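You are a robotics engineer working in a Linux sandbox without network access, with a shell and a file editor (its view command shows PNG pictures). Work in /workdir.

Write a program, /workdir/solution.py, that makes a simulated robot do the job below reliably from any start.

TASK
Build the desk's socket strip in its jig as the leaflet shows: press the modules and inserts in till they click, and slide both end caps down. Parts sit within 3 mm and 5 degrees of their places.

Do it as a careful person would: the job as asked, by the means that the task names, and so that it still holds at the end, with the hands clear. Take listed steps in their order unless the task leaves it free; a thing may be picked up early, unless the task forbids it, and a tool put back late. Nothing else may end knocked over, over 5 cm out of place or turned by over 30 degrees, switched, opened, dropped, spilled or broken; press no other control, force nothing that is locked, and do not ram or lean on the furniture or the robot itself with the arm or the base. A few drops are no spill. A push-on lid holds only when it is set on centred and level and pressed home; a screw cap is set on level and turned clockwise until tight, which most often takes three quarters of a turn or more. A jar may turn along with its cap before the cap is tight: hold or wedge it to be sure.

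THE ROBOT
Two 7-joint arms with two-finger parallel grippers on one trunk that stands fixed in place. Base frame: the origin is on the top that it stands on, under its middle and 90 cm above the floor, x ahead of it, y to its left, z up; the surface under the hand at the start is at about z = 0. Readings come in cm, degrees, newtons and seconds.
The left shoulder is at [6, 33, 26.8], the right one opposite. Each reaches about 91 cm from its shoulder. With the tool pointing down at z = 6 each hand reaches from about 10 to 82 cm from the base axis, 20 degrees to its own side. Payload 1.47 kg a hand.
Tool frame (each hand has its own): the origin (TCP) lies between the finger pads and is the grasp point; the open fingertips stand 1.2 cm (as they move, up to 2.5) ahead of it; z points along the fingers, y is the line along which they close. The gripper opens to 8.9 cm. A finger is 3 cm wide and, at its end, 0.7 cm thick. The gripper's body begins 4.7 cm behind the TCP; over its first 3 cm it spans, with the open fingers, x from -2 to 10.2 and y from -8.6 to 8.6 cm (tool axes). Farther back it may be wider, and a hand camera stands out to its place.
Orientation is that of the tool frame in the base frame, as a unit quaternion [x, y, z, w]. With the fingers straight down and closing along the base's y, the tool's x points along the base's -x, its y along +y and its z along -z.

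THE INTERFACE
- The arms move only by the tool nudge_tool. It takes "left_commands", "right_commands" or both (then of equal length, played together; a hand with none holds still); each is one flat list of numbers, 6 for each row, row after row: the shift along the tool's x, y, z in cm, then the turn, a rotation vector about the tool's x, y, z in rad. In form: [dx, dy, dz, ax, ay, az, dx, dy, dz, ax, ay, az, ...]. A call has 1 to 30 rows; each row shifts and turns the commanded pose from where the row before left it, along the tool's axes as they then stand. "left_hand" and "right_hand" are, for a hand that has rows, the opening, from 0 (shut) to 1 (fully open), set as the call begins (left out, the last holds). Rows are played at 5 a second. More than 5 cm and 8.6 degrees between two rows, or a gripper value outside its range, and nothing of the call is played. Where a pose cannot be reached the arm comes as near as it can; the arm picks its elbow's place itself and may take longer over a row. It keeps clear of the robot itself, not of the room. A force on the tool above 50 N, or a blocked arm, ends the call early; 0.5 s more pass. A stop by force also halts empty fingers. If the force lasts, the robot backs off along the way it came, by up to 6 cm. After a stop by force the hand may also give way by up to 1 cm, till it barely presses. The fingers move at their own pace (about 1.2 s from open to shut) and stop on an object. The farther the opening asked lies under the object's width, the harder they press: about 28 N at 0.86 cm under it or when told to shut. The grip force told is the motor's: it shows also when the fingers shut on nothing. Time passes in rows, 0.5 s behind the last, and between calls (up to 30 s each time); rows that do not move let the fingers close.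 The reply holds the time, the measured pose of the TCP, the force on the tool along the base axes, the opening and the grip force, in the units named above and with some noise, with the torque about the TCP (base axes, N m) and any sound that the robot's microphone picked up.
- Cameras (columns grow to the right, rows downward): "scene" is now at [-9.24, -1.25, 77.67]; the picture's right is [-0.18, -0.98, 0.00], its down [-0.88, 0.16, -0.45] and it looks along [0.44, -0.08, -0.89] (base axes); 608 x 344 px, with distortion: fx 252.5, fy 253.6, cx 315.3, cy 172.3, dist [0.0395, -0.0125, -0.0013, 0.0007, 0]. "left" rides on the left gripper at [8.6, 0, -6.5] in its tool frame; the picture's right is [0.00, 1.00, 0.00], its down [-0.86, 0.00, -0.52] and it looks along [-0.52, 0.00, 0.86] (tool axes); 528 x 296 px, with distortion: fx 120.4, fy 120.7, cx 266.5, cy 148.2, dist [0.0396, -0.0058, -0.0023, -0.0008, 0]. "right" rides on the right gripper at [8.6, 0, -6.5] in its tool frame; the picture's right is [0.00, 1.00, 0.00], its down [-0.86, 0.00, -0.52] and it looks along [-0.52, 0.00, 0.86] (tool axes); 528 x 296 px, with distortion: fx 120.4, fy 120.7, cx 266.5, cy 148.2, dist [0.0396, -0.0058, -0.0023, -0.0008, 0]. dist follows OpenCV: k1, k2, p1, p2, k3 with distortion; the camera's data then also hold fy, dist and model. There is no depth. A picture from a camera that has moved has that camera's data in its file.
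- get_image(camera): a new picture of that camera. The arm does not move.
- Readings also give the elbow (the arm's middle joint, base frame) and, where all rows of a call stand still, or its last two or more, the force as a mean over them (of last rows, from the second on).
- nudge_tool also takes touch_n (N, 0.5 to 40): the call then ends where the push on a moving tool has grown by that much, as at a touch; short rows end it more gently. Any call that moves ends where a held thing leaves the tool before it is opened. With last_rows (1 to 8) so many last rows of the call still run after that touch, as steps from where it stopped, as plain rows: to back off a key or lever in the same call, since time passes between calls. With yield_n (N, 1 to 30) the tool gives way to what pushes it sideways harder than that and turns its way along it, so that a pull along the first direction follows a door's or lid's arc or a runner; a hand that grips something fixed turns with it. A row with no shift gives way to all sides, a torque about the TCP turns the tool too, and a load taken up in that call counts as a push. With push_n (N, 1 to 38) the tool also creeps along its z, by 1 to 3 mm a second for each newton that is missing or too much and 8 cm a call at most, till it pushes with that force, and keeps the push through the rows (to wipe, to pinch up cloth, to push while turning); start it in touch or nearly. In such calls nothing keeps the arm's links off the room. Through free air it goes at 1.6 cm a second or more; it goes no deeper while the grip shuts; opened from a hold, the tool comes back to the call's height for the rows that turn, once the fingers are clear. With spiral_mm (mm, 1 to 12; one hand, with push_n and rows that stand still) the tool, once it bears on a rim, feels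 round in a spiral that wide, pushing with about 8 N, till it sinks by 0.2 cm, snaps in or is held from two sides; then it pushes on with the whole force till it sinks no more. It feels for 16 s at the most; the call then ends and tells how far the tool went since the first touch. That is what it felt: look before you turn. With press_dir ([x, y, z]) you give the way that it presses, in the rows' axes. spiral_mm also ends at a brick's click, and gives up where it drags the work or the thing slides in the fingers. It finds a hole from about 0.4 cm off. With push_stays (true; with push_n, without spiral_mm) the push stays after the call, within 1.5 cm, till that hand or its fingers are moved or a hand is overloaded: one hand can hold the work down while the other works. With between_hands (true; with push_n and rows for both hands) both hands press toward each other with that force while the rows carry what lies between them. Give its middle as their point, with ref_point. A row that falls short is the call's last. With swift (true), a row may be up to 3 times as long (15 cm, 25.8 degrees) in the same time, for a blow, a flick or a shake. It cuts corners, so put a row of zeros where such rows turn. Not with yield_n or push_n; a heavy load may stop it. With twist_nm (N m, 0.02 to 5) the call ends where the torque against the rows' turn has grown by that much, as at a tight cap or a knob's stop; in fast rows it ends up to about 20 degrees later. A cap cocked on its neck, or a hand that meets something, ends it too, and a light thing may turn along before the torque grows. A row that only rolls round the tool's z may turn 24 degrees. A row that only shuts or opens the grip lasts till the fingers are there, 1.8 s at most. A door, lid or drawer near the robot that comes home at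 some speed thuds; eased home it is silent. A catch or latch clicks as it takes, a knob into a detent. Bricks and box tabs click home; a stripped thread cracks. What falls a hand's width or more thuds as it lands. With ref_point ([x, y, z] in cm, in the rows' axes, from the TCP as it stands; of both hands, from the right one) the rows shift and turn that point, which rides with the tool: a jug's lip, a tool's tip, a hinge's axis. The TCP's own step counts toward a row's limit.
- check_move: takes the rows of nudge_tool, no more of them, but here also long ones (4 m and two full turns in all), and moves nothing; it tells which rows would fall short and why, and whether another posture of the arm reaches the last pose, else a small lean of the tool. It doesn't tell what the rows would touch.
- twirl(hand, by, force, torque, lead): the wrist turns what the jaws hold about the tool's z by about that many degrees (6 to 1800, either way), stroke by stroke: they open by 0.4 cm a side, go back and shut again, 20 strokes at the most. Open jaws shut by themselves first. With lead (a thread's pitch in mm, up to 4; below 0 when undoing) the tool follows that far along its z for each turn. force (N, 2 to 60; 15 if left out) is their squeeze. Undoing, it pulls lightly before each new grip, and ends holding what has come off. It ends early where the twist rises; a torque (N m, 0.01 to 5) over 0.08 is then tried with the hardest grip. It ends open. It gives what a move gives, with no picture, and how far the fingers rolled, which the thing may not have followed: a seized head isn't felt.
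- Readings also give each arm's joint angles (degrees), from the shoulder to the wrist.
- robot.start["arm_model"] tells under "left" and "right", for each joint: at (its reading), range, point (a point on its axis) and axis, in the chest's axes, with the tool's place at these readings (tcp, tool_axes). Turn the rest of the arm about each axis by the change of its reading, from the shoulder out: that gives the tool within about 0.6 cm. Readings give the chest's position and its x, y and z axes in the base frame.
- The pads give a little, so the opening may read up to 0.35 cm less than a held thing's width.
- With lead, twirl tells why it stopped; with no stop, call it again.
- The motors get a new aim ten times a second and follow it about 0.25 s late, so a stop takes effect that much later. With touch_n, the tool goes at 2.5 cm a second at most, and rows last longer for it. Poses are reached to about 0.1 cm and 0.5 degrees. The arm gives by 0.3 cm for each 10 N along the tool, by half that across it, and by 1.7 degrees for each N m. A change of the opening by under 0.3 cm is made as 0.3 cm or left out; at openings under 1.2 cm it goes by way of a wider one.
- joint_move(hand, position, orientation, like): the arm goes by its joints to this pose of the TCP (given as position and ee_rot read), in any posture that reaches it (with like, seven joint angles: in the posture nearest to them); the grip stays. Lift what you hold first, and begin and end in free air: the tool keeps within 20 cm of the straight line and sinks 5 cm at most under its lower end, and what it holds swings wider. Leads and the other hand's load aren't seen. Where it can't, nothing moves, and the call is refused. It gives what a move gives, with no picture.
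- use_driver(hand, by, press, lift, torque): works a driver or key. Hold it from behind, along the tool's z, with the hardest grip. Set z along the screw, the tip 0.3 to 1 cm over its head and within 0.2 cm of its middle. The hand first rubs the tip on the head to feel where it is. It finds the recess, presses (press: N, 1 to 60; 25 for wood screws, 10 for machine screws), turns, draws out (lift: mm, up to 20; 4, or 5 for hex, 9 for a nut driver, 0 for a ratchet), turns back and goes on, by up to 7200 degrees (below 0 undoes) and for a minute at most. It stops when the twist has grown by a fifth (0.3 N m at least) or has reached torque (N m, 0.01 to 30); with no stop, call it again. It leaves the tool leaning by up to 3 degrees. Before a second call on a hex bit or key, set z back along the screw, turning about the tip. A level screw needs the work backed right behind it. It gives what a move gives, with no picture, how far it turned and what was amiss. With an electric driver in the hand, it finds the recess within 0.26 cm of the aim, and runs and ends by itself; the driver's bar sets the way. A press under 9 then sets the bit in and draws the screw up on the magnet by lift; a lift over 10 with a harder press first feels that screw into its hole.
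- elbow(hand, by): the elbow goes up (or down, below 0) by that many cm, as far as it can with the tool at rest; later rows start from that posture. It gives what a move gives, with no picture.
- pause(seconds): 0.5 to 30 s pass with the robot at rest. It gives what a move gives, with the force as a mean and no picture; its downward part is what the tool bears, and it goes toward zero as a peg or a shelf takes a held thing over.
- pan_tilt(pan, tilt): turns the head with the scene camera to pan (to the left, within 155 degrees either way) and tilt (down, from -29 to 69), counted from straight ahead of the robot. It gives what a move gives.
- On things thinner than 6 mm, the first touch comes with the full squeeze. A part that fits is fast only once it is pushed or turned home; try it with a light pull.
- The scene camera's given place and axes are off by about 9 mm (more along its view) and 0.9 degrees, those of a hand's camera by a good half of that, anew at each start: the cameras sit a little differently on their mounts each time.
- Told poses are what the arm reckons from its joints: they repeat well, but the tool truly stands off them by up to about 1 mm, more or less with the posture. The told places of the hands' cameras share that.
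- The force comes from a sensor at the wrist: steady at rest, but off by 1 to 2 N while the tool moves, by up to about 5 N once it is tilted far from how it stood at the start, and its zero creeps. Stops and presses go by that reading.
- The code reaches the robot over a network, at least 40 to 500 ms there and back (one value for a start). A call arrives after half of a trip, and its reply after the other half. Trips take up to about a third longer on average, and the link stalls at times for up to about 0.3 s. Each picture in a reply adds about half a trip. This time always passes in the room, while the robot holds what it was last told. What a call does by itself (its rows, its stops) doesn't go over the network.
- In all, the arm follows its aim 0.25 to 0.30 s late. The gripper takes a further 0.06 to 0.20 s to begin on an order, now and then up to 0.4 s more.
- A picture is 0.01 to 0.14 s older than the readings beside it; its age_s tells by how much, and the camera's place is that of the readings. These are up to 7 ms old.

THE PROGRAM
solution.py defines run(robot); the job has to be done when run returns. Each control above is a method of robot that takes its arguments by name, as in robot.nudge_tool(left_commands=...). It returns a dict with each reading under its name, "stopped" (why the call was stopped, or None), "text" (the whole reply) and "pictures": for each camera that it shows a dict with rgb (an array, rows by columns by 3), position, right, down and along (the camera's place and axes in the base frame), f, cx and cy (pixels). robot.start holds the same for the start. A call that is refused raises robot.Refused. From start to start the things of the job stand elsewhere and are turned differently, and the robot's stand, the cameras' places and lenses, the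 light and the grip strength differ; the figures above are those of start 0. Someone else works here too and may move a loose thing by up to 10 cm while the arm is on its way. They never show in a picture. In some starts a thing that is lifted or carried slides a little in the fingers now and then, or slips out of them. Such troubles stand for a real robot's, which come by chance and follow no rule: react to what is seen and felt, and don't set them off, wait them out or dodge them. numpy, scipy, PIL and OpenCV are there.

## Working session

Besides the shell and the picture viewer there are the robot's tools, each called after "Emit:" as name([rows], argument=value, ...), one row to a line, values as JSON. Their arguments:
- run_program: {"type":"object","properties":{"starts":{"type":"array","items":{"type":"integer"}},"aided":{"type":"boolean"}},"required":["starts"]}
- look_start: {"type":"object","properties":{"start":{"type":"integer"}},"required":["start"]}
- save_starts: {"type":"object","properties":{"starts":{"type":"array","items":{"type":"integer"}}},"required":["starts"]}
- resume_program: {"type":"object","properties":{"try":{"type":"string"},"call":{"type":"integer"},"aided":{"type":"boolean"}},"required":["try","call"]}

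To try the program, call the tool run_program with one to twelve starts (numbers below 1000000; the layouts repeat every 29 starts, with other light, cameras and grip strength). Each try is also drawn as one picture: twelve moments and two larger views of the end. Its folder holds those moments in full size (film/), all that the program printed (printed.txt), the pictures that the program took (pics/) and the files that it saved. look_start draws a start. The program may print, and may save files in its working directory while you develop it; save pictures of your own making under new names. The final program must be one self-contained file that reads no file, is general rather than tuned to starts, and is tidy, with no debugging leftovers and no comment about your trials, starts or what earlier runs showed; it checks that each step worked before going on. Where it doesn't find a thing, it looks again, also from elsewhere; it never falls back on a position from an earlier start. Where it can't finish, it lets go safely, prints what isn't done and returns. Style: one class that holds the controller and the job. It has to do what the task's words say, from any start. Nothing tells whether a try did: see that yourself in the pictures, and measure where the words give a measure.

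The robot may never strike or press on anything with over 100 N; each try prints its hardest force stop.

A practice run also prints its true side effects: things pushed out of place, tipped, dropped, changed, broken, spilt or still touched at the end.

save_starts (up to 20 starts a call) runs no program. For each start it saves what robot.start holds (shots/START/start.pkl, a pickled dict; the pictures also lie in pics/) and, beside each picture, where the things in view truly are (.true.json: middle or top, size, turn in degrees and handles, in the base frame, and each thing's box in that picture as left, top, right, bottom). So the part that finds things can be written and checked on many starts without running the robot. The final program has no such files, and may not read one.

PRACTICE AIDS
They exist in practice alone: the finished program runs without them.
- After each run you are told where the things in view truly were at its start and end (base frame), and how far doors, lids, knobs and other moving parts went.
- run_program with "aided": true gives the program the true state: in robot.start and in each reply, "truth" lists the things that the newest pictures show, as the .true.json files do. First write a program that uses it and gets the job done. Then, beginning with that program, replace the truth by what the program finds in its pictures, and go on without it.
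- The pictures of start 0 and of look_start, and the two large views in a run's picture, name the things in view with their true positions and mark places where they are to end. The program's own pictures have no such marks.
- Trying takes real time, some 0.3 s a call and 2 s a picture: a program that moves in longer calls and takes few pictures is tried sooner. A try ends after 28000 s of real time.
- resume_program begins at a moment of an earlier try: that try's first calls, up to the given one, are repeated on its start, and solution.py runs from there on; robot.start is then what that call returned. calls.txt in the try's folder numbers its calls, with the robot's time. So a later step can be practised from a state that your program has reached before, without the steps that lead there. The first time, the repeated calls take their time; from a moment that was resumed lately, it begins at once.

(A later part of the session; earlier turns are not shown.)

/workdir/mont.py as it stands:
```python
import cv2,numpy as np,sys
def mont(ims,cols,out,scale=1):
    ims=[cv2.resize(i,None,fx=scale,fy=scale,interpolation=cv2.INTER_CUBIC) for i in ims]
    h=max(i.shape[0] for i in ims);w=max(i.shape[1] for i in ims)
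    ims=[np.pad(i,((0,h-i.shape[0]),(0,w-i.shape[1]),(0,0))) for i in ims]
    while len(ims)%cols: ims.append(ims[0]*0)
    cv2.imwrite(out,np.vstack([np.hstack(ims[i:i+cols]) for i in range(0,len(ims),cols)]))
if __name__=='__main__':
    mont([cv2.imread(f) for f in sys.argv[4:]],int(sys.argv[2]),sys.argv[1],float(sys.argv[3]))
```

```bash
        gaps = np.c_[hand_gap(tall, chain(arm, joints)[0], self.opening(arm), arm.held), wrist_gap(tall, arm, joints)]
        return (gaps > np.minimum(gaps[[0, -1]].min(0) - .2, 1.2)).all()

    def travel(self, arm, goal):
        """Goes through free air by the joints, by way of higher places if the direct way is not free."""
        def higher(pose, by):
            inward = (30, 12 * arm.side, 0) - place(pose) * (1, 1, 0)
            return rigid(unit(inward) * min(norm(inward), by) + min(by, max(38 - pose[2, 3], 0)) * Z) @ pose

        arm.parked = False
        for start_by, goal_by in sorted(product((0, 4, 12, 25), repeat=2), key=sum):
            stops = [higher(pose, by) for pose, by in ((self.tool(arm), start_by), (goal, goal_by)) if by] + [goal]
            postures, strain = solve(arm, stops)
            if np.isinf(strain).any() or not self.way_is_free(arm, [self.joints(arm), *postures]):
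                continue
            try:
                for stop, posture in zip(stops, postures):
                    self.reading = self.robot.joint_move(
                        hand=arm.name, position=place(stop).tolist(), like=posture.tolist(),
                        orientation=Rotation.from_matrix(stop[:3, :3]).as_quat().tolist())
                    if self.reading["stopped"]:
                        break
            except self.robot.Refused as refusal:
                self.note("refused", refusal)
                if goal_by and stop is goal:
                    break
                continue
            length, angle = apart(self.tool(arm), goal)
            if length < 1 and angle < 4:
                return
            break
        self.failed.append((arm, goal))
        raise RuntimeError("the arm found no way")

    def park(self, arm):
        """Swings the arm out to its own side, high over the desk."""
        if not arm.parked:
            outward = turn(Z, 60 * arm.side)[:3, 0]
            self.travel(arm, downward(place(arm.column.pose) + 28 * outward + 36 * Z, bearing(-outward)))
            arm.parked = True

    def make_room_for(self, arm):
        for other in self.arms:
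            if other is not arm:
                self.park(other)

    def effort(self, arm, tools):
        """How costly it is to bring the tool to each pose; inf where the arm cannot or should not."""
        joints, strain = solve(arm, tools)
        cost = strain + abs(joints - self.joints(arm)).max(1) / 400 + .3 * arm.parked
        for _, pose in [failure for failure in self.failed if failure[0] is arm]:
            offset = inv(pose) @ tools.reshape(-1, 4, 4)
            beside = norm((place(tools) - place(pose))[..., :2], axis=-1)
            cost += 6 * ((beside < 2.5) & (norm(rotvec(offset), axis=1) < .3))
        return np.where(wrist_gap(self.obstacles(), arm, joints) > 0, cost, np.inf)

    # ------------------------------------------------------------ looking

    def viewpoint(self, arm, eye, target):
        """The easiest tool pose that has the camera about at eye, facing the target, and its cost."""
        pull, rise, swing = lattice([0, .2, .4, .6], [0, 4], range(-80, 81, 20)).reshape(-1, 3).T
        eyes = eye + np.outer(pull, (target - eye) * (1, 1, 0)) + np.outer(rise, Z)
        tools = downward(eyes, bearing(target - eye) + swing) @ rigid(-place(arm.camera))
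        cost = self.effort(arm, tools) + 4 * pull + rise / 4 + (swing / 55) ** 2
        cost[hand_gap(self.obstacles(), tools, FULL_OPENING) < 2] = np.inf
        return tools[cost.argmin()], cost.min()

    def look(self, arm, sights):
        """Pictures from those of the (eye, target) pairs that the arm can get to."""
        self.make_room_for(arm)
        self.set_fingers(arm, FULL_OPENING)
        views = []
        for eye, target in sights:
            tool, cost = self.viewpoint(arm, eye, target)
            if np.isfinite(cost):
                with suppress(RuntimeError):
                    self.travel(arm, tool)
                    views.append(self.snap(arm))
        return views

    def survey(self, arm, scatter=0):
        """Pictures of the arm's half of the board and of the channel."""
        sights = np.array(SURVEY, float) * (1, arm.side, 1)
        sights[:, 0, :2] += self.random.uniform(-scatter, scatter, (len(sights), 2))
        return self.look(arm, carry(self.board.pose, sights))

    def map_desk(self):
        """Finds the board, calibrates both cameras, then finds the leaflet and the parts."""
        for arm in self.arms:
            self.glide(arm, rigid(max(36 - self.tool(arm)[2, 3], 0) * Z) @ self.tool(arm), stride=4)
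        left = self.arms[0]
        with suppress(RuntimeError):
            self.make_room_for(left)
        if not self.arms[1].parked:
            self.park(left)
        views = []
        for y in (8, 30, -15):
            views += self.look(left, np.array([[(42, y, 44), (20, y, 0)]], float))
            if views and self.find_board(views):
                break
        else:
            raise RuntimeError("the board is nowhere in sight")
        self.leaflet = Record(shape=LEAFLET, pose=self.board.pose @ rigid(BOARD.high[0] * X) @ turn(Y, 25))
        views = []
        for arm in self.arms:
            own = self.survey(arm)
            if self.calibrate(arm, own) < .5:
                own += self.survey(arm, scatter=3)
                if self.calibrate(arm, own) < .4:
                    raise RuntimeError("the pictures do not fit the board and the channel")
            views += own
        self.find_leaflet(views)
        self.detect(views)

    def study(self, spot):
        """Looks closely at a spot from all round and takes fresh stock of the parts near it."""
        spot = np.r_[spot[:2], 2]
        around = turn(Z, np.arange(0, 360, 72) + self.random.uniform(0, 72))[:, :3, 0]
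        sights = [(spot + 11 * way + 14.3 * Z, spot) for way in around]
        arm = min(self.arms, key=lambda arm: sum(min(self.viewpoint(arm, *sight)[1], 5) for sight in sights))
        sights.sort(key=lambda sight: wrap(bearing(sight[0] - spot) - bearing(spot - arm.points[0])),
                    reverse=bool(arm.side * self.joints(arm)[6] > 0))
        views = self.look(arm, sights)
        self.loose = [part for part in self.loose if norm((middle(part) - spot)[:2]) > 2]
        self.review(views)
        self.take_stock(views)
        for part in self.loose:
            part.studied |= norm((middle(part) - spot)[:2]) < 4

    def take_stock(self, views):
        """Seeks the missing parts on the ground, and then on the channel."""
        for on_strip in (False, True):
            if len(views) > 1 and self.missing():
                self.detect(views, on_strip)

    def locate(self, step):
        """A part for the step, known well enough to plan with; looks again and again for a lost one."""
        sweeps = 0
        for _ in range(12):
            goal = place(self.strip.pose @ step.poses[0])
            part = min((part for part in self.loose if part.kind == step.kind), default=None,
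                       key=lambda part: norm(middle(part) - goal) + lean(part.pose[:3, 2]) / 4)
            if self.vacated and self.missing():
                self.study(self.vacated.pop())
            elif part is None and sweeps < 4:
                arm = max(self.arms, key=lambda arm: arm.parked == (sweeps > 0))
                views = self.survey(arm, scatter=2 + sweeps)
                self.review(views)
                self.take_stock(views)
                sweeps += 1
            elif part is None:
                break
            elif not part.studied and (lean(part.pose[:3, 2]) > 1 or part.shape.blocks[0].paint == PAINT["black"]):
                self.study(middle(part))
            else:
                self.vacated.clear()
                return part
        raise LookupError(f"no {step.kind} is in sight")
EOF
cat > src/d_job.py <<'EOF'

    # ----------------------------------------------------------- planning

    def grasps(self, part, axes, pitches):
        """The free grasps of a part, best first; hold is the tool's pose in the part's frame."""
        up, obstacles, found = part.pose[2, :3], self.obstacles(part), []
        held_by = part.shape.blocks[0 if up[2] > -.7 else 1]
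        point = np.r_[(held_by.low + held_by.high)[:2] / 2, held_by.low[2] + .5]
        offset, depth = lattice([0, .55, -.55, 1.1, -1.1], [1.3, .9, .6, .3, 0]).reshape(-1, 2).T
        for axis, sign, pitch in product([axis for axis in axes if abs(up[axis]) < .72], (1, -1), pitches):
            closing, width = sign * np.eye(3)[axis], (held_by.high - held_by.low)[axis]
            level = unit(up - closing * (up @ closing))
            face = np.sign(level) * (abs(level) == abs(level).max())
            holds = (frame(point, np.cross(face, closing), closing, -face) @ turn(Y, pitch)
                     @ rigid(np.outer(offset, X) + np.outer(depth - fingertip(width), Z)))
            tools, way = part.pose @ holds, part.pose[:3, :3] @ level
            ends = np.array([tools[0], raised(tools[0], width, way=way)])
            efforts = [self.effort(arm, ends).max() for arm in self.arms]
            if np.isinf(efforts).all() or hand_gap(obstacles, ends[1], width + WIDE)[0] < .3:
                continue
            gap = self.finger_room(obstacles, tools, width, NARROW, way)
            cost = abs(pitch) / 15 + offset ** 2 + 2 * (1.3 - depth) ** 2 + 8 * np.maximum(.35 - gap, 0)
            found += [Record(arm=arm, hold=holds[k], axis=axis, point=point, width=width, way=way, cost=cost[k] + effort)
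                      for arm, effort in zip(self.arms, efforts) if np.isfinite(effort)
                      for k in np.flatnonzero(gap > .1)]
        return sorted(found, key=lambda grasp: grasp.cost)

    @staticmethod
    def finger_room(obstacles, tools, width, extra, way):
        """How near the hand comes to the obstacles as it comes in, opened by extra, and closes."""
        tools = tools @ rigid((fingertip(width) - fingertip(width + extra)) * Z)
        return np.min([hand_gap(obstacles, rigid(back * way) @ tools, width + extra) for back in (0, 1.5)], 0)

    @staticmethod
    def release_rise(load):
        """How far above its seat a held part is when the fingertips are just over the opening."""
        lowest = carry(inv(load.pose), finger_points(load.width))[:, 2].min()
        return max(load.shape.blocks[0].low[2] - lowest + .15, .1)

    def can_fit(self, load, step, seat):
        """Whether the fingers let a held part go deep enough into its slot."""
        rise = self.release_rise(load)
        tool = rigid(rise * Z) @ self.strip.pose @ seat @ inv(load.pose)
        return step.entry - rise > .85 and hand_gap([self.strip], tool, load.width)[0] > .08

    def plan_fit(self, part, step):
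        """The best grasp and seat with which a part goes straight into its slot, if there is one."""
        if lean(part.pose[:3, 2]) > 40:
            return None
        plans = []
        for pitches, good_enough in (([0], 3), ([12, -12, 25, -25], 7)):
            options = [(grasp, seat) for grasp in self.grasps(part, [1], pitches) for seat in step.poses]
            for arm in self.arms:
                own = [(grasp, seat) for grasp, seat in options if grasp.arm is arm]
                if own:
                    tools = np.array([rigid(2 * Z) @ self.strip.pose @ seat @ grasp.hold for grasp, seat in own])
                    costs = self.effort(arm, tools) + [grasp.cost for grasp, _ in own]
                    costs[hand_gap(self.room, tools, own[0][0].width + WIDE) < 1] = np.inf
                    plans += [Record(grasp=grasp, seat=seat, cost=cost) for (grasp, seat), cost in zip(own, costs)]
            for plan in sorted((plan for plan in plans if plan.cost < good_enough), key=lambda plan: plan.cost):
                if self.can_fit(self.as_load(part, plan.grasp), step, plan.seat):
                    return plan
        return None

    @staticmethod
    def as_load(part, grasp):
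        return Record(kind=part.kind, shape=part.shape, pose=inv(grasp.hold), width=grasp.width)

    def free_spots(self, but):
        """Roomy places on the board that both arms reach."""
        spots = carry(self.board.pose, lattice(range(-10, 11), range(-27, 28), [0]).reshape(-1, 3))
        standing = [thing for thing in self.things(but) if thing.shape is not DESK and thing is not self.board]
        merit = np.minimum(distance(standing, spots + 1.2 * Z), 8)
        for arm in self.arms:
            merit -= np.maximum(abs(norm((spots - arm.points[0])[:, :2], axis=1) - 44) - 14, 0) / 3
        chosen = []
        for _ in range(6):
            chosen.append(spots[merit.argmax()])
            merit[norm(spots - chosen[-1], axis=1) < 5] = -np.inf
        return np.array(chosen), standing

    def set_downs(self, arm, load, rest, but=None):
        """Free poses in which the arm can leave its load resting that way, best first."""
        tool = rest @ inv(load.pose)
        floor = carry(rest, load.shape.edges[:, :3])[:, 2].min()
        if lean(-tool[:3, 2]) > 70 or carry(tool, outline(load.width)[0])[:, 2].min() < floor + .15:
            return []
        spots, standing = self.free_spots(but)
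        poses = rigid(spots)[:, None] @ turn(Z, np.arange(0, 360, 20)) @ rest @ rigid(-load.shape.middle)
        poses = self.rested(load.shape, poses.reshape(-1, 4, 4))
        tools = poses @ inv(load.pose)
        gap = hand_gap(standing, tools, load.width + WIDE, load)
        cost = np.maximum(self.effort(arm, tools), self.effort(arm, raised(tools, load.width, load)))
        cost += np.where(gap > .4, 2 * np.maximum(2 - gap, 0), np.inf) + np.arange(len(poses)) / len(poses)
        return [poses[k] for k in np.argsort(cost) if np.isfinite(cost[k])]

    def plan_move(self, part, step):
        """A grasp and a new place for a part: upright if that can be done, else a step towards it."""
        pitches = [0, 12, -12, 25, -25, 45, -45, 65, -65]
        grasps = self.grasps(part, [1, 0], pitches)
        now = RESTS[(RESTS[:, 2, :3] @ part.pose[2, :3]).argmax()]

        def fits(moved):
            return moved.kind != step.kind or self.plan_fit(moved, step)

        def can_be_stood_up(moved):
            return any(lean(-grasp.hold[:3, 2]) < 70 and grasp.cost < 7 for grasp in self.grasps(moved, [1, 0], [-25]))

        stages = [([RESTS[0]], fits), (RESTS[[1, 2, 4, 5]], can_be_stood_up), ([now], lambda moved: True)]
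        for rests, leads_on in stages:
            options = ((grasp, self.set_downs(grasp.arm, self.as_load(part, grasp), rest, part))
                       for grasp in grasps for rest in rests)
            for grasp, poses in islice((option for option in options if option[1]), 4):
                for pose in poses[:10]:
                    if leads_on(Record(kind=part.kind, shape=part.shape, pose=pose)):
                        return Record(grasp=grasp, pose=pose)
        return None

    # ----------------------------------------------------------- handling

    def check_grip(self, arm):
        if abs(self.opening(arm) - arm.held.width) > .3:
            raise RuntimeError(f"the {arm.held.kind} is not properly between the fingers")

    def approach(self, part, grasp):
        """Comes over a part and measures it from two places with the hand turned as for the grasp."""
        arm = grasp.arm
        self.make_room_for(arm)
        self.set_fingers(arm, max(grasp.width + WIDE, 5))
        hover = raised(part.pose @ grasp.hold, grasp.width, way=grasp.way)
        ahead = (middle(part) - place(hover @ arm.camera)) * (1, 1, 0)
        aside = unit(hover[:3, 1] * (1, 1, 0))
        others = rigid(np.array([ahead, .6 * ahead, 6 * aside, -6 * aside]) + Z) @ hover
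        usable = (self.effort(arm, others) < 4) & (hand_gap(self.obstacles(), others, self.opening(arm)) > 1.5)
        usable &= (norm(place(others - hover), axis=1) > 4) & (abs(solve(arm, others)[0] - solve(arm, hover)[0]).max(1) < 60)
        views = []
        for tool in others[usable][:1]:
            with suppress(RuntimeError):
                self.travel(arm, tool)
                views.append(self.snap(arm))
        self.travel(arm, hover)
        views.append(self.snap(arm))
        self.review(views)
        views, before = best_views(views, middle(part), 2), part.pose
        if views and not self.vacated:
            upright = lean(part.pose[:3, 2]) < 1
            freedom = LEVEL if len(views) > 1 else FLAT
            sharp = fit_edges(part, self.things(part), views, freedom if upright else freedom[:-1], (4, 3, 2, 2))
            self.note("approach", len(views), sharp, place(part.pose) - place(before), apart(before, part.pose)[1], part)
            if sharp < .4 or apart(before, part.pose)[0] > .7:
                self.forget(part)
                self.vacated.append(middle(part))
        if self.vacated:
            raise RuntimeError("a part has been moved")

    def pick(self, part, grasp):
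        arm = grasp.arm
        self.approach(part, grasp)
        goal = part.pose @ grasp.hold
        roomy = self.finger_room(self.obstacles(part), goal, grasp.width, WIDE, grasp.way)[0]
        tight = self.finger_room(self.obstacles(part), goal, grasp.width, NARROW, grasp.way)[0]
        self.set_fingers(arm, grasp.width + (WIDE if roomy > min(.4, tight - .02) else NARROW))
        touched = (self.glide(arm, rigid(.5 * grasp.way) @ goal, stride=.5, touch_n=4)
                   or self.glide(arm, goal, stride=.15, touch_n=4))
        length, angle = apart(self.tool(arm), goal)
        if length > .4 or angle > 3:
            self.failed.append((arm, goal))
            if touched:
                self.forget(part)
                self.vacated.append(middle(part))
            raise RuntimeError(f"the fingers did not get around the {part.kind}")
        if touched:
            self.glide(arm, rigid(.15 * grasp.way) @ self.tool(arm))
        self.set_fingers(arm, 0)
        self.forget(part)
        self.vacated.append(middle(part))
        if not -.15 < self.opening(arm) - grasp.width < .2:
            self.set_fingers(arm, grasp.width + NARROW)
            raise RuntimeError(f"what the fingers closed on is not as wide as the {part.kind}")

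        # The pads centre the part and turn it square to them.
        pose = inv(self.tool(arm)) @ part.pose
        point, closing = carry(pose, grasp.point), pose[:3, grasp.axis] * np.sign(pose[1, grasp.axis])
        arm.held = self.as_load(part, grasp)
        arm.held.pose = stepped(pose, np.r_[-point[1] * Y, np.cross(closing, Y)], point)
        self.lift(arm, grasp.way)
        self.check_grip(arm)

    def let_go(self, arm, extra=WIDE):
        self.set_fingers(arm, max(self.opening(arm), arm.held.width) + extra)
        arm.held = None
        self.lift(arm)

    def set_down(self, arm, pose):
        """Lowers the held part till it meets the ground, and leaves it there."""
        load = arm.held
        self.vacated.append(carry(pose, load.shape.middle))
        self.travel(arm, raised(pose @ inv(load.pose), load.width, load))
        self.see_load(arm)
        goal = pose @ inv(load.pose)
        if not self.glide(arm, rigid(.6 * Z) @ goal, stride=.5, touch_n=5):
            self.glide(arm, rigid(-.3 * Z) @ goal, stride=.08, touch_n=2.5)
        self.let_go(arm)

    def insert(self, arm, step, seat):
        """Lines the held part up over its slot, lowers it in and lets go."""
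        load = arm.held
        height = -load.shape.low[2]

        def tool_at(rise):
            return rigid(rise * Z) @ self.strip.pose @ seat @ inv(load.pose)

        def rise():
            return self.tool(arm)[2, 3] - tool_at(0)[2, 3]

        self.vacated.append(place(self.strip.pose @ seat))
        self.travel(arm, raised(tool_at(0), load.width, load))
        for _ in range(3):
            views = [self.see_load(arm)]
            if not self.can_fit(load, step, seat) or lean(-tool_at(0)[:3, 2]) > 32:
                raise RuntimeError(f"the {load.kind} has slid too far in the fingers")
            self.glide(arm, tool_at(height + .9), stride=.5, touch_n=5)
            views.append(self.see_load(arm))
            in_hand = Record(shape=load.shape, pose=self.tool(arm) @ load.pose)
            before = self.strip.pose
            sharp = fit_edges(self.strip, [in_hand, *self.things(self.strip)], views[1:], LEVEL)
            self.note("strip", sharp, place(self.strip.pose), bearing(self.strip.pose[:3, 0]))
            if sharp < .35 or apart(before, self.strip.pose)[0] > .6:
                self.strip.pose = before
            deepest = self.release_rise(load)
            for goal, stride in ((height + .3, .15), (step.entry + .2, .2), (deepest, .25)):
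                if self.glide(arm, tool_at(goal), stride, touch_n=4):
                    break
            for _ in range(2):
                if rise() > step.entry - .7:
                    self.check_grip(arm)
                    self.nudge(arm, np.zeros((5, 6)), push_n=8, spiral_mm=3, press_dir=(-self.tool(arm)[2, :3]).tolist())
            self.check_grip(arm)
            self.note("entered", step.entry - rise(), place(self.tool(arm)) - place(tool_at(rise())))
            if rise() < step.entry - .7:
                if step.entry - rise() < 1.4 and rise() > deepest + .2:
                    self.glide(arm, rigid((deepest - rise()) * Z) @ self.tool(arm), stride=.2, touch_n=8)
                self.let_go(arm)
                return
            self.lift(arm)
        raise RuntimeError(f"the {load.kind} does not go into its slot")

    def press_home(self, step):
        """Presses a part that stands in its slot with the fingertips till it clicks or is down."""
        top = self.strip.pose @ step.poses[0] @ rigid(.4 * X)
        tools = top @ rigid(fingertip(step.fingers) * Z) @ downward((0, 0, 0), np.array([0, 180]))
        costs = np.array([self.effort(arm, tools) + 3 * arm.parked for arm in self.arms])
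        arm = self.arms[costs.min(1).argmin()]
        turns = np.array([apart(self.tool(arm), tool)[1] for tool in tools])
        home = tools[(costs[costs.min(1).argmin()] + turns / 60).argmin()]
        self.make_room_for(arm)
        self.set_fingers(arm, step.fingers)
        hover = raised(home, step.fingers)
        length, angle = apart(self.tool(arm), hover)
        if length < 4 and angle < 30:
            self.glide(arm, hover)
        else:
            self.travel(arm, hover)
        clicks = self.clicks
        if not self.glide(arm, rigid(-.6 * Z) @ home, stride=.3, touch_n=4):
            raise RuntimeError(f"the {step.kind} is not in its slot")
        for force in (step.press, step.press + 7, step.press + 13):
            self.nudge(arm, np.zeros((8, 6)), push_n=force)
            proud = self.tool(arm)[2, 3] - home[2, 3]
            self.note("pressed", force, proud, self.clicks - clicks)
            if abs(proud) < .25 and (self.clicks > clicks or not step.clicks):
                break
        self.lift(arm)
        if abs(proud) > (.4 if self.clicks > clicks else .25):
            raise RuntimeError(f"the {step.kind} does not go all the way down")

    def stands_in_slot(self, part, step):
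        offsets = inv(self.strip.pose @ step.poses) @ part.pose
        return ((norm(place(offsets)[:, :2], axis=1) < .3) & (place(offsets)[:, 2] < step.entry - .6)
                & (norm(rotvec(offsets), axis=1) < .12)).any()

    def recover(self):
        """Empties the hands without dropping anything and takes them up out of the way."""
        for arm in self.arms:
            if arm.held and self.opening(arm) < .8:
                arm.held = None
            self.lift(arm)
            if arm.held:
                arm.held.width = self.opening(arm)
                up = (self.tool(arm) @ arm.held.pose)[2, :3]
                rests = sorted(RESTS, key=lambda rest: -rest[2, :3] @ up)
                pose = next((pose for rest in rests for pose in self.set_downs(arm, arm.held, rest)), None)
                if pose is None:
                    raise RuntimeError("there is no room to set the part down")
                self.set_down(arm, pose)

    # ------------------------------------------------------------ the job

    def advance(self, step):
        """One move towards a step; tells whether its part is home."""
        part = self.locate(step)
        self.note("part", part)
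        if self.stands_in_slot(part, step):
            self.forget(part)
            self.vacated.append(middle(part))
        elif plan := self.plan_fit(part, step):
            self.note("fit", plan)
            self.pick(part, plan.grasp)
            self.insert(plan.grasp.arm, step, plan.seat)
        else:
            # The part itself is moved if it can be, else the neighbour that hems it in.
            for other in sorted(self.loose, key=lambda other: norm(middle(other) - middle(part)))[:3]:
                if plan := self.plan_move(other, step):
                    self.note("move", other, plan)
                    self.pick(other, plan.grasp)
                    self.set_down(plan.grasp.arm, plan.pose)
                    return False
            self.forget(part)
            self.vacated.append(middle(part))
            raise RuntimeError(f"there is no way to take hold of the {part.kind}")
        self.press_home(step)
        return True

    def set_done(self, steps):
        """Notes which parts are home; from now on they belong to the strip's shape."""
        self.done = steps
        self.strip.shape = CHANNEL
        for step in steps:
            self.strip.shape = joined(self.strip.shape, SHAPES[step.kind], step.poses[0])

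    def do_step(self, step):
        trouble = None
        for _ in range(12):
            try:
                self.recover()
                if self.advance(step):
                    self.set_done(self.done + [step])
                    self.vacated.clear()
                    return
            except (RuntimeError, self.robot.Refused) as setback:
                self.note("SETBACK", setback)
                trouble = setback
        raise RuntimeError(f"the {step.kind} could not be fitted ({trouble})")

    def inspect(self):
        """Looks along the strip and reopens the steps whose parts are not there."""
        arm = min(self.arms, key=lambda arm: arm.parked)
        views = self.look(arm, carry(self.strip.pose, np.array([[(x, 4, 17), (x, 0, 0)] for x in (7, -7)], float)))
        parts = [Record(kind=step.kind, shape=SHAPES[step.kind], pose=self.strip.pose @ step.poses[0]) for step in self.done]
        scene = [*self.things(self.strip), Record(shape=CHANNEL, pose=self.strip.pose), *parts]
        self.set_done([step for step, part in zip(self.done, parts)
                       if not self.has_gone(part, views, [thing for thing in scene if thing is not part])])

    def build(self):
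        try:
            self.map_desk()
            for _ in range(2):
                for step in self.to_do():
                    self.do_step(step)
                self.inspect()
                if not self.to_do():
                    break
        except (RuntimeError, LookupError, self.robot.Refused) as trouble:
            print("Stopped:", trouble)
        for tidy_up in (self.recover, self.recover, *(lambda arm=arm: self.park(arm) for arm in self.arms)):
            with suppress(RuntimeError, self.robot.Refused):
                tidy_up()
        if self.to_do():
            print("Not done:", ", ".join(step.kind for step in self.to_do()))
        else:
            print("The socket strip is built.")


def run(robot):
    StripBuilder(robot).build()
EOF
python3 - <<'EOF'
s=open('/workdir/src/a_model.py').read()
s=s.replace("from itertools","from contextlib import suppress\nfrom itertools")
s=s.replace('''

def middle(thing):''','''
# Where the left camera stands and what it faces, on the board; mirrored for the right one.
SURVEY = [((2, 38, 23), (-3, 15, 0)), ((15, 26, 23), (0, 20, 0)), ((15, 8, 23), (0, 12, 0)),
          ((-2, 0, 16), (-10, 0, 0)), ((-7, -8, 16), (-7, 10, 0)), ((0, 14, 23), (0, 30, 0)),
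          ((-15, 4, 23), (0, 14, 0)), ((-13, 24, 23), (5, 28, 0)), ((-7, 8, 16), (-7, -10, 0))]


def middle(thing):''')
open('/workdir/src/a_model.py','w').write(s)
EOF
cat > src/z_debug.py <<'EOF'


import pickle, time, traceback, re
np.set_printoptions(suppress=True, precision=2, linewidth=250)


def fmt(x):
    if isinstance(x, (float, np.floating)): return f"{x:.2f}"
    if isinstance(x, Record):
        if hasattr(x, "grasp"):
            g = x.grasp
            return (f"{g.arm.name} axis {g.axis} cost {g.cost:.1f}/{getattr(x, 'cost', 0):.1f} tip {carry(g.hold, fingertip(g.width) * Z)} z {g.hold[:3, 2]}"
                    + (f" to {place(x.pose)} up {x.pose[2, :3]}" if hasattr(x, "pose") else ""))
        return (f"{x.kind} {middle(x)} yaw {wrap(bearing(x.pose[:3, 1]) - 90):.1f} lean {lean(x.pose[:3, 2]):.0f}"
                + (f" g/a {x.gain / max(x.area, 1e-6):.1f} su {x.suits:.2f} sh {x.sharp:.2f}" if hasattr(x, "sharp") else ""))
    return str(x)


class Spy:
    def __init__(s, robot, log):
        s.r, s.log, s.start, s.Refused, s.n, s.last, s.pics = robot, log, robot.start, robot.Refused, 0, robot.start, 0

    def __getattr__(s, name):
        def call(**k):
            o = getattr(s.r, name)(**k); s.n += 1
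            if name == "get_image":
                p = dict(o["pictures"][k["camera"]]); p.update(hand=k["camera"], n=s.n, state={a: b for a, b in s.last.items() if a.startswith(("left", "right"))}, tag=[f.name for f in traceback.extract_stack()[-5:-2]])
                with open("pics.pkl", "ab") as f: pickle.dump(p, f)
                s.log(f"  .{s.n} pic {s.pics}"); s.pics += 1
            elif "left_position" in o:
                s.last = o; h = k.get("hand") or ("left" if "left_commands" in k else "right")
                extra = [l for l in o["text"].split("\n") if l.startswith(("heard", "the "))]
                opt = {a: (round(b, 2) if isinstance(b, float) else b) for a, b in k.items() if not isinstance(b, (list, str))}
                s.log(f"  .{s.n} t{o['time_s']} {name[:5]} {h[0]} {o[h + '_position']} F{o[h + '_contact_force']} w{o[h + '_grip_width']}/{o[h + '_gripper_force']} {opt or ''} {(o['stopped'] or '')[:90]} {extra or ''}")
            return o
        return call


class Debug(StripBuilder):
    def __init__(self, robot):
        self.file = open("log.txt", "w")
        super().__init__(Spy(robot, self.note))

    def note(self, *a):
        if a[-1] is not None: print(*map(fmt, a), file=self.file, flush=True)

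    def dump(self):
        with open("states.pkl", "ab") as f:
            pickle.dump((self.robot.n, {k: v for k, v in vars(self).items() if k not in ("robot", "file")}), f)

    def calibrate(self, arm, views):
        q = super().calibrate(arm, views)
        self.note("calib", arm.name, len(views), q, place(arm.mount), np.degrees(rotvec(arm.mount)), place(self.board.pose), place(self.strip.pose), bearing(self.strip.pose[:3, 0]), arm.tint)
        return q

    def advance(self, step):
        self.note("=====", step.kind, "call", self.robot.n, "cpu", time.process_time(), "missing", dict(self.missing())); self.dump()
        return super().advance(step)

    def study(self, spot):
        self.note("study", spot); return super().study(spot)

    def see_load(self, arm):
        self.dump()
        v = super().see_load(arm)
        p = Record(kind=arm.held.kind, shape=arm.held.shape, pose=self.tool(arm) @ arm.held.pose)
        for t in self.reading.get("truth") or []:
            if t["name"].endswith(p.kind) and norm(t["centre"] - middle(p)) < 2.5: self.note("truth", p, t["centre"], t["yaw"], t.get("tilt", 0))
        return v


def run(robot):
    t0 = time.time(); d = Debug(robot)
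    pickle.dump({k: v for k, v in robot.start.items()}, open("start.pkl", "wb"))
    d.build()
    print("real", round(time.time() - t0), "cpu", round(time.process_time()))
EOF
cat > build.sh <<'EOF'
cd /workdir; cat src/*.py > solution.py; python3 -c "import ast;ast.parse(open('solution.py').read())"; wc -l solution.py
EOF
bash build.sh; python3 t1.py 19 | tail -3
cat > t5.py <<'EOF'
# offline planning check on detected layouts
from off import *
exec(open('src/z_debug.py').read().split('class Spy')[0])
for S in map(int,sys.argv[1:]):
    b,V=pickle.load(open(f'/tmp/d{S}.pkl','rb')); b.note=lambda *a:0; print('==',S)
    for a in b.arms: a.parked=False
    for p in b.loose: p.studied=True
    for st in STEPS:
        if st.kind in b.missing() and not any(p.kind==st.kind for p in b.loose): b.set_done(b.done+[st]); continue
        t0=time.time(); p=b.locate(st); pl=b.plan_fit(p,st)
        for k in range(3):
            if pl: break
            m=b.plan_move(p,st); print('  MOVE',fmt(p)[:60],'|',fmt(m),round(time.time()-t0,1))
            if not m: break
            p.pose=m.pose; pl=b.plan_fit(p,st)
        if not pl or pl.cost>2.2: print('  ',fmt(p)[:60],'|',fmt(pl),round(time.time()-t0,1))
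        b.forget(p); b.set_done(b.done+[st])
EOF
bash all2.sh | grep missing | tr '\n' ' '; time python3 t5.py 1 2 3 5 12 16 17 19 21 22 24 26
```

```text
1478 solution.py
  0.81 [ 0.22 -0.39  0.49] [-0.41 -0.12  0.29] [28.48  0.    0.8 ] [21.46  0.    4.4 ] -90.02 [-0.03 -0.26  4.48] 0.6
  0.82 [0.22 0.17 0.22] [ 0.08 -0.08 -0.19] [28.46  0.04  0.8 ] [21.46  0.06  4.4 ] -89.94 [ 0.01 -0.26  4.29] 0.9
  leaf [48.25  0.67  0.  ] -92.0 31.0 true [48.76  1.14] -92.0 2.4
missing {} 5.5 missing {} 5.5 missing {} 5.4 missing {} 4.9 missing {} 6.2 missing {} 6.3 == 1Traceback (most recent call last):
  File "/workdir/t1.py", line 3, in <module>
    b,V=load(S); V=[v for v in V if v.tag!='g']; T=cam.truth(S); t0=time.time()
        ~~~~^^^
  File "/workdir/off.py", line 12, in load
    L=pickle.load(open(f or f'runs/006_start{S}/log.pkl','rb')); r=Fake(cam.start(S)); b=StripBuilder(r); V=[]
                                                                                         ^^^^^^^^^^^^
NameError: name 'StripBuilder' is not defined
Traceback (most recent call last):
  File "/workdir/t2.py", line 14, in <module>
    b.note=note; b.detect(V); print('missing',dict(b.missing()),round(time.time()-t0,1)); b.note=None
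                 ~~~~~~~~^^^
  File "/tmp/prog.py", line 768, in detect
    for _ in range(6 + 2 * sum(self.missing().values())):
                               ~~~~~~~~~~~~^^
  File "/tmp/prog.py", line 760, in missing
    return Counter(step.kind for step in self.to_do()) - Counter(part.kind for part in self.loose)
                                         ~~~~~~~~~~^^
TypeError: 'list' object is not callable
Traceback (most recent call last):
  File "/workdir/t5.py", line 9, in <module>
    if st.kind in b.missing() and not any(p.kind==st.kind for p in b.loose): b.set_done(b.done+[st]); continue
                  ~~~~~~~~~^^
  File "/tmp/prog.py", line 760, in missing
    return Counter(step.kind for step in self.to_do()) - Counter(part.kind for part in self.loose)
                                         ~~~~~~~~~~^^
TypeError: 'list' object is not callable

real	0m0.689s
user	0m0.761s
sys	0m0.104s
```

```bash
cd /workdir && ls && cat off.py && cat all2.sh build.sh && wc -l src/*.py
```

```text
all2.sh
build.sh
cal.pkl
cam.py
exp
meas.py
mont.py
off.py
pics
runs
shots
solution.py
src
start0
t1.py
t2.py
t3.py
t4.py
t5.py
import pickle,sys,time,glob,numpy as np,cv2
np.set_printoptions(suppress=True,precision=2,linewidth=200)
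src=''.join(open(f).read() for f in sorted(glob.glob('/workdir/src/[a-y]_*.py')))
open('/tmp/prog.py','w').write(src); sys.path.insert(0,'/tmp')
from prog import *
import prog, cam
from mont import mont
class Fake:
    def __init__(s,st): s.start=st
    def get_image(s,camera): return {'pictures':{camera:s.p}}
def load(S,f=None):
    L=pickle.load(open(f or f'runs/006_start{S}/log.pkl','rb')); r=Fake(cam.start(S)); b=StripBuilder(r); V=[]
    for p in L:
        r.p=p; b.reading=p['state']; arm=b.arms[p['hand']=='right']; v=b.snap(arm); v.arm=arm; v.tag=p['tag']; v.state=p['state']; V.append(v)
    return b,V
def draw(v,things,sc=3):
    im=cv2.resize(np.clip(np.sqrt(v.rgb[:,:,::-1]/255)*255*(.6+.4*v.free[...,None]),0,255).astype(np.uint8),None,fx=sc,fy=sc,interpolation=cv2.INTER_CUBIC)
    for t in things:
        if not len(t.shape.edges): continue
        P,s,m,w=edge_misses(t,[o for o in things if o is not t],v,1.5)
        for u,mm,ww in zip(project(v,P),m,w): cv2.circle(im,tuple(int(round(x)) for x in (u+.5)*sc-.5),1,(0,255,0) if ww>0 and abs(mm)<.7 else (0,0,255),-1)
    return im
def desc(p): return f"{p.kind[:9]:9s} {middle(p)} yaw {bearing(p.pose[:3,1])-90:.0f} lean {lean(p.pose[:3,2]):.0f}"+(f" g{p.gain:.0f} g/a {p.gain/max(p.area,1e-6):.1f} su {p.suits:.2f} sh {p.sharp:.2f}" if hasattr(p,'sharp') else '')

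def same(p,q): return p.kind==q.kind and min(apart(p.pose,q.pose@turn(Z,a))[1] for a in ([0] if 'cap' in p.kind else [0,180]))<25
def rival(p): return max([0]+[q.gain*q.sharp for q in p.rivals if not same(p,q)])/(p.gain*p.sharp)
def crops(b,V,p,n=7,sc=5,r=24,edges=True):
    out=[]
    for v in best_views(V,middle(p),n):
        u=project(v,middle(p)).round().astype(int); M=np.array([[1/sc,0,u[0]-r],[0,1/sc,u[1]-r]])
        im=cv2.warpAffine(np.clip(np.sqrt(v.rgb[:,:,::-1]/200)*255,0,255).astype(np.uint8),M,(2*r*sc,2*r*sc),flags=cv2.INTER_CUBIC|cv2.WARP_INVERSE_MAP)
        if edges:
            P,s,m,w=edge_misses(p,b.things(p),v,1.5)
            for q,mm,ww in zip(project(v,P),m,w): cv2.circle(im,tuple(int(round(x)) for x in (q-u+r)*sc),1,(0,255,0) if ww>0 and abs(mm)<.7 else (0,0,255) if ww>0 else (255,0,255),-1)
        out.append(im)
    return out+[np.zeros((2*r*sc,2*r*sc,3),np.uint8)]*(n-len(out))
def crops(b,V,p,n=6,size=280,edges=True,others=None):
    out=[]
    for v in best_views(V,middle(p),n):
        q=project(v,carry(p.pose,p.shape.edges[:,:3])); u=(q.max(0)+q.min(0))/2; r=np.ptp(q,axis=0).max()*.62; sc=size/2/r; M=np.array([[1/sc,0,u[0]-r],[0,1/sc,u[1]-r]])
        im=cv2.warpAffine(np.clip(np.sqrt(v.rgb[:,:,::-1]/200)*255,0,255).astype(np.uint8),M,(size,size),flags=cv2.INTER_CUBIC|cv2.WARP_INVERSE_MAP)
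        if edges:
            P,s,m,w=edge_misses(p,others or b.things(p),v,2)[:4]; Q=P+s/(s*s).sum(1)[:,None]*m[:,None]
            f=lambda q: tuple(int(round(x)) for x in (q-u+r)*sc)
            for q,q2,mm,ww in zip(project(v,P),project(v,Q),m,w):
                c=(0,255,0) if ww>0 and abs(mm)<.6 else (0,0,255) if ww>0 else (255,0,255); cv2.circle(im,f(q),1,c,-1)
                if ww>0: cv2.line(im,f(q),f(q2),c)
        cv2.putText(im,v.arm.name[0],(3,15),0,.5,(255,0,0)); out.append(im)
    return out+[np.zeros((size,size,3),np.uint8)]*(n-len(out))
export OMP_NUM_THREADS=1 OPENBLAS_NUM_THREADS=1
(python3 t1.py 1 2 3 5 12 16 >/tmp/a1.txt; python3 t2.py 1 2 3 5 12 16 > /tmp/a.txt) & (python3 t1.py 17 19 21 22 24 26 >/tmp/b1.txt; python3 t2.py 17 19 21 22 24 26 > /tmp/b.txt); wait; cat /tmp/a.txt /tmp/b.txt | sed -E 's/^\[[^]]*\] //; s/  +/ /g'
cd /workdir; cat src/*.py > solution.py; python3 -c "import ast;ast.parse(open('solution.py').read())"; wc -l solution.py
  528 src/a_model.py
  306 src/b_see.py
  193 src/c_move.py
  375 src/d_job.py
   76 src/z_debug.py
 1478 total
```

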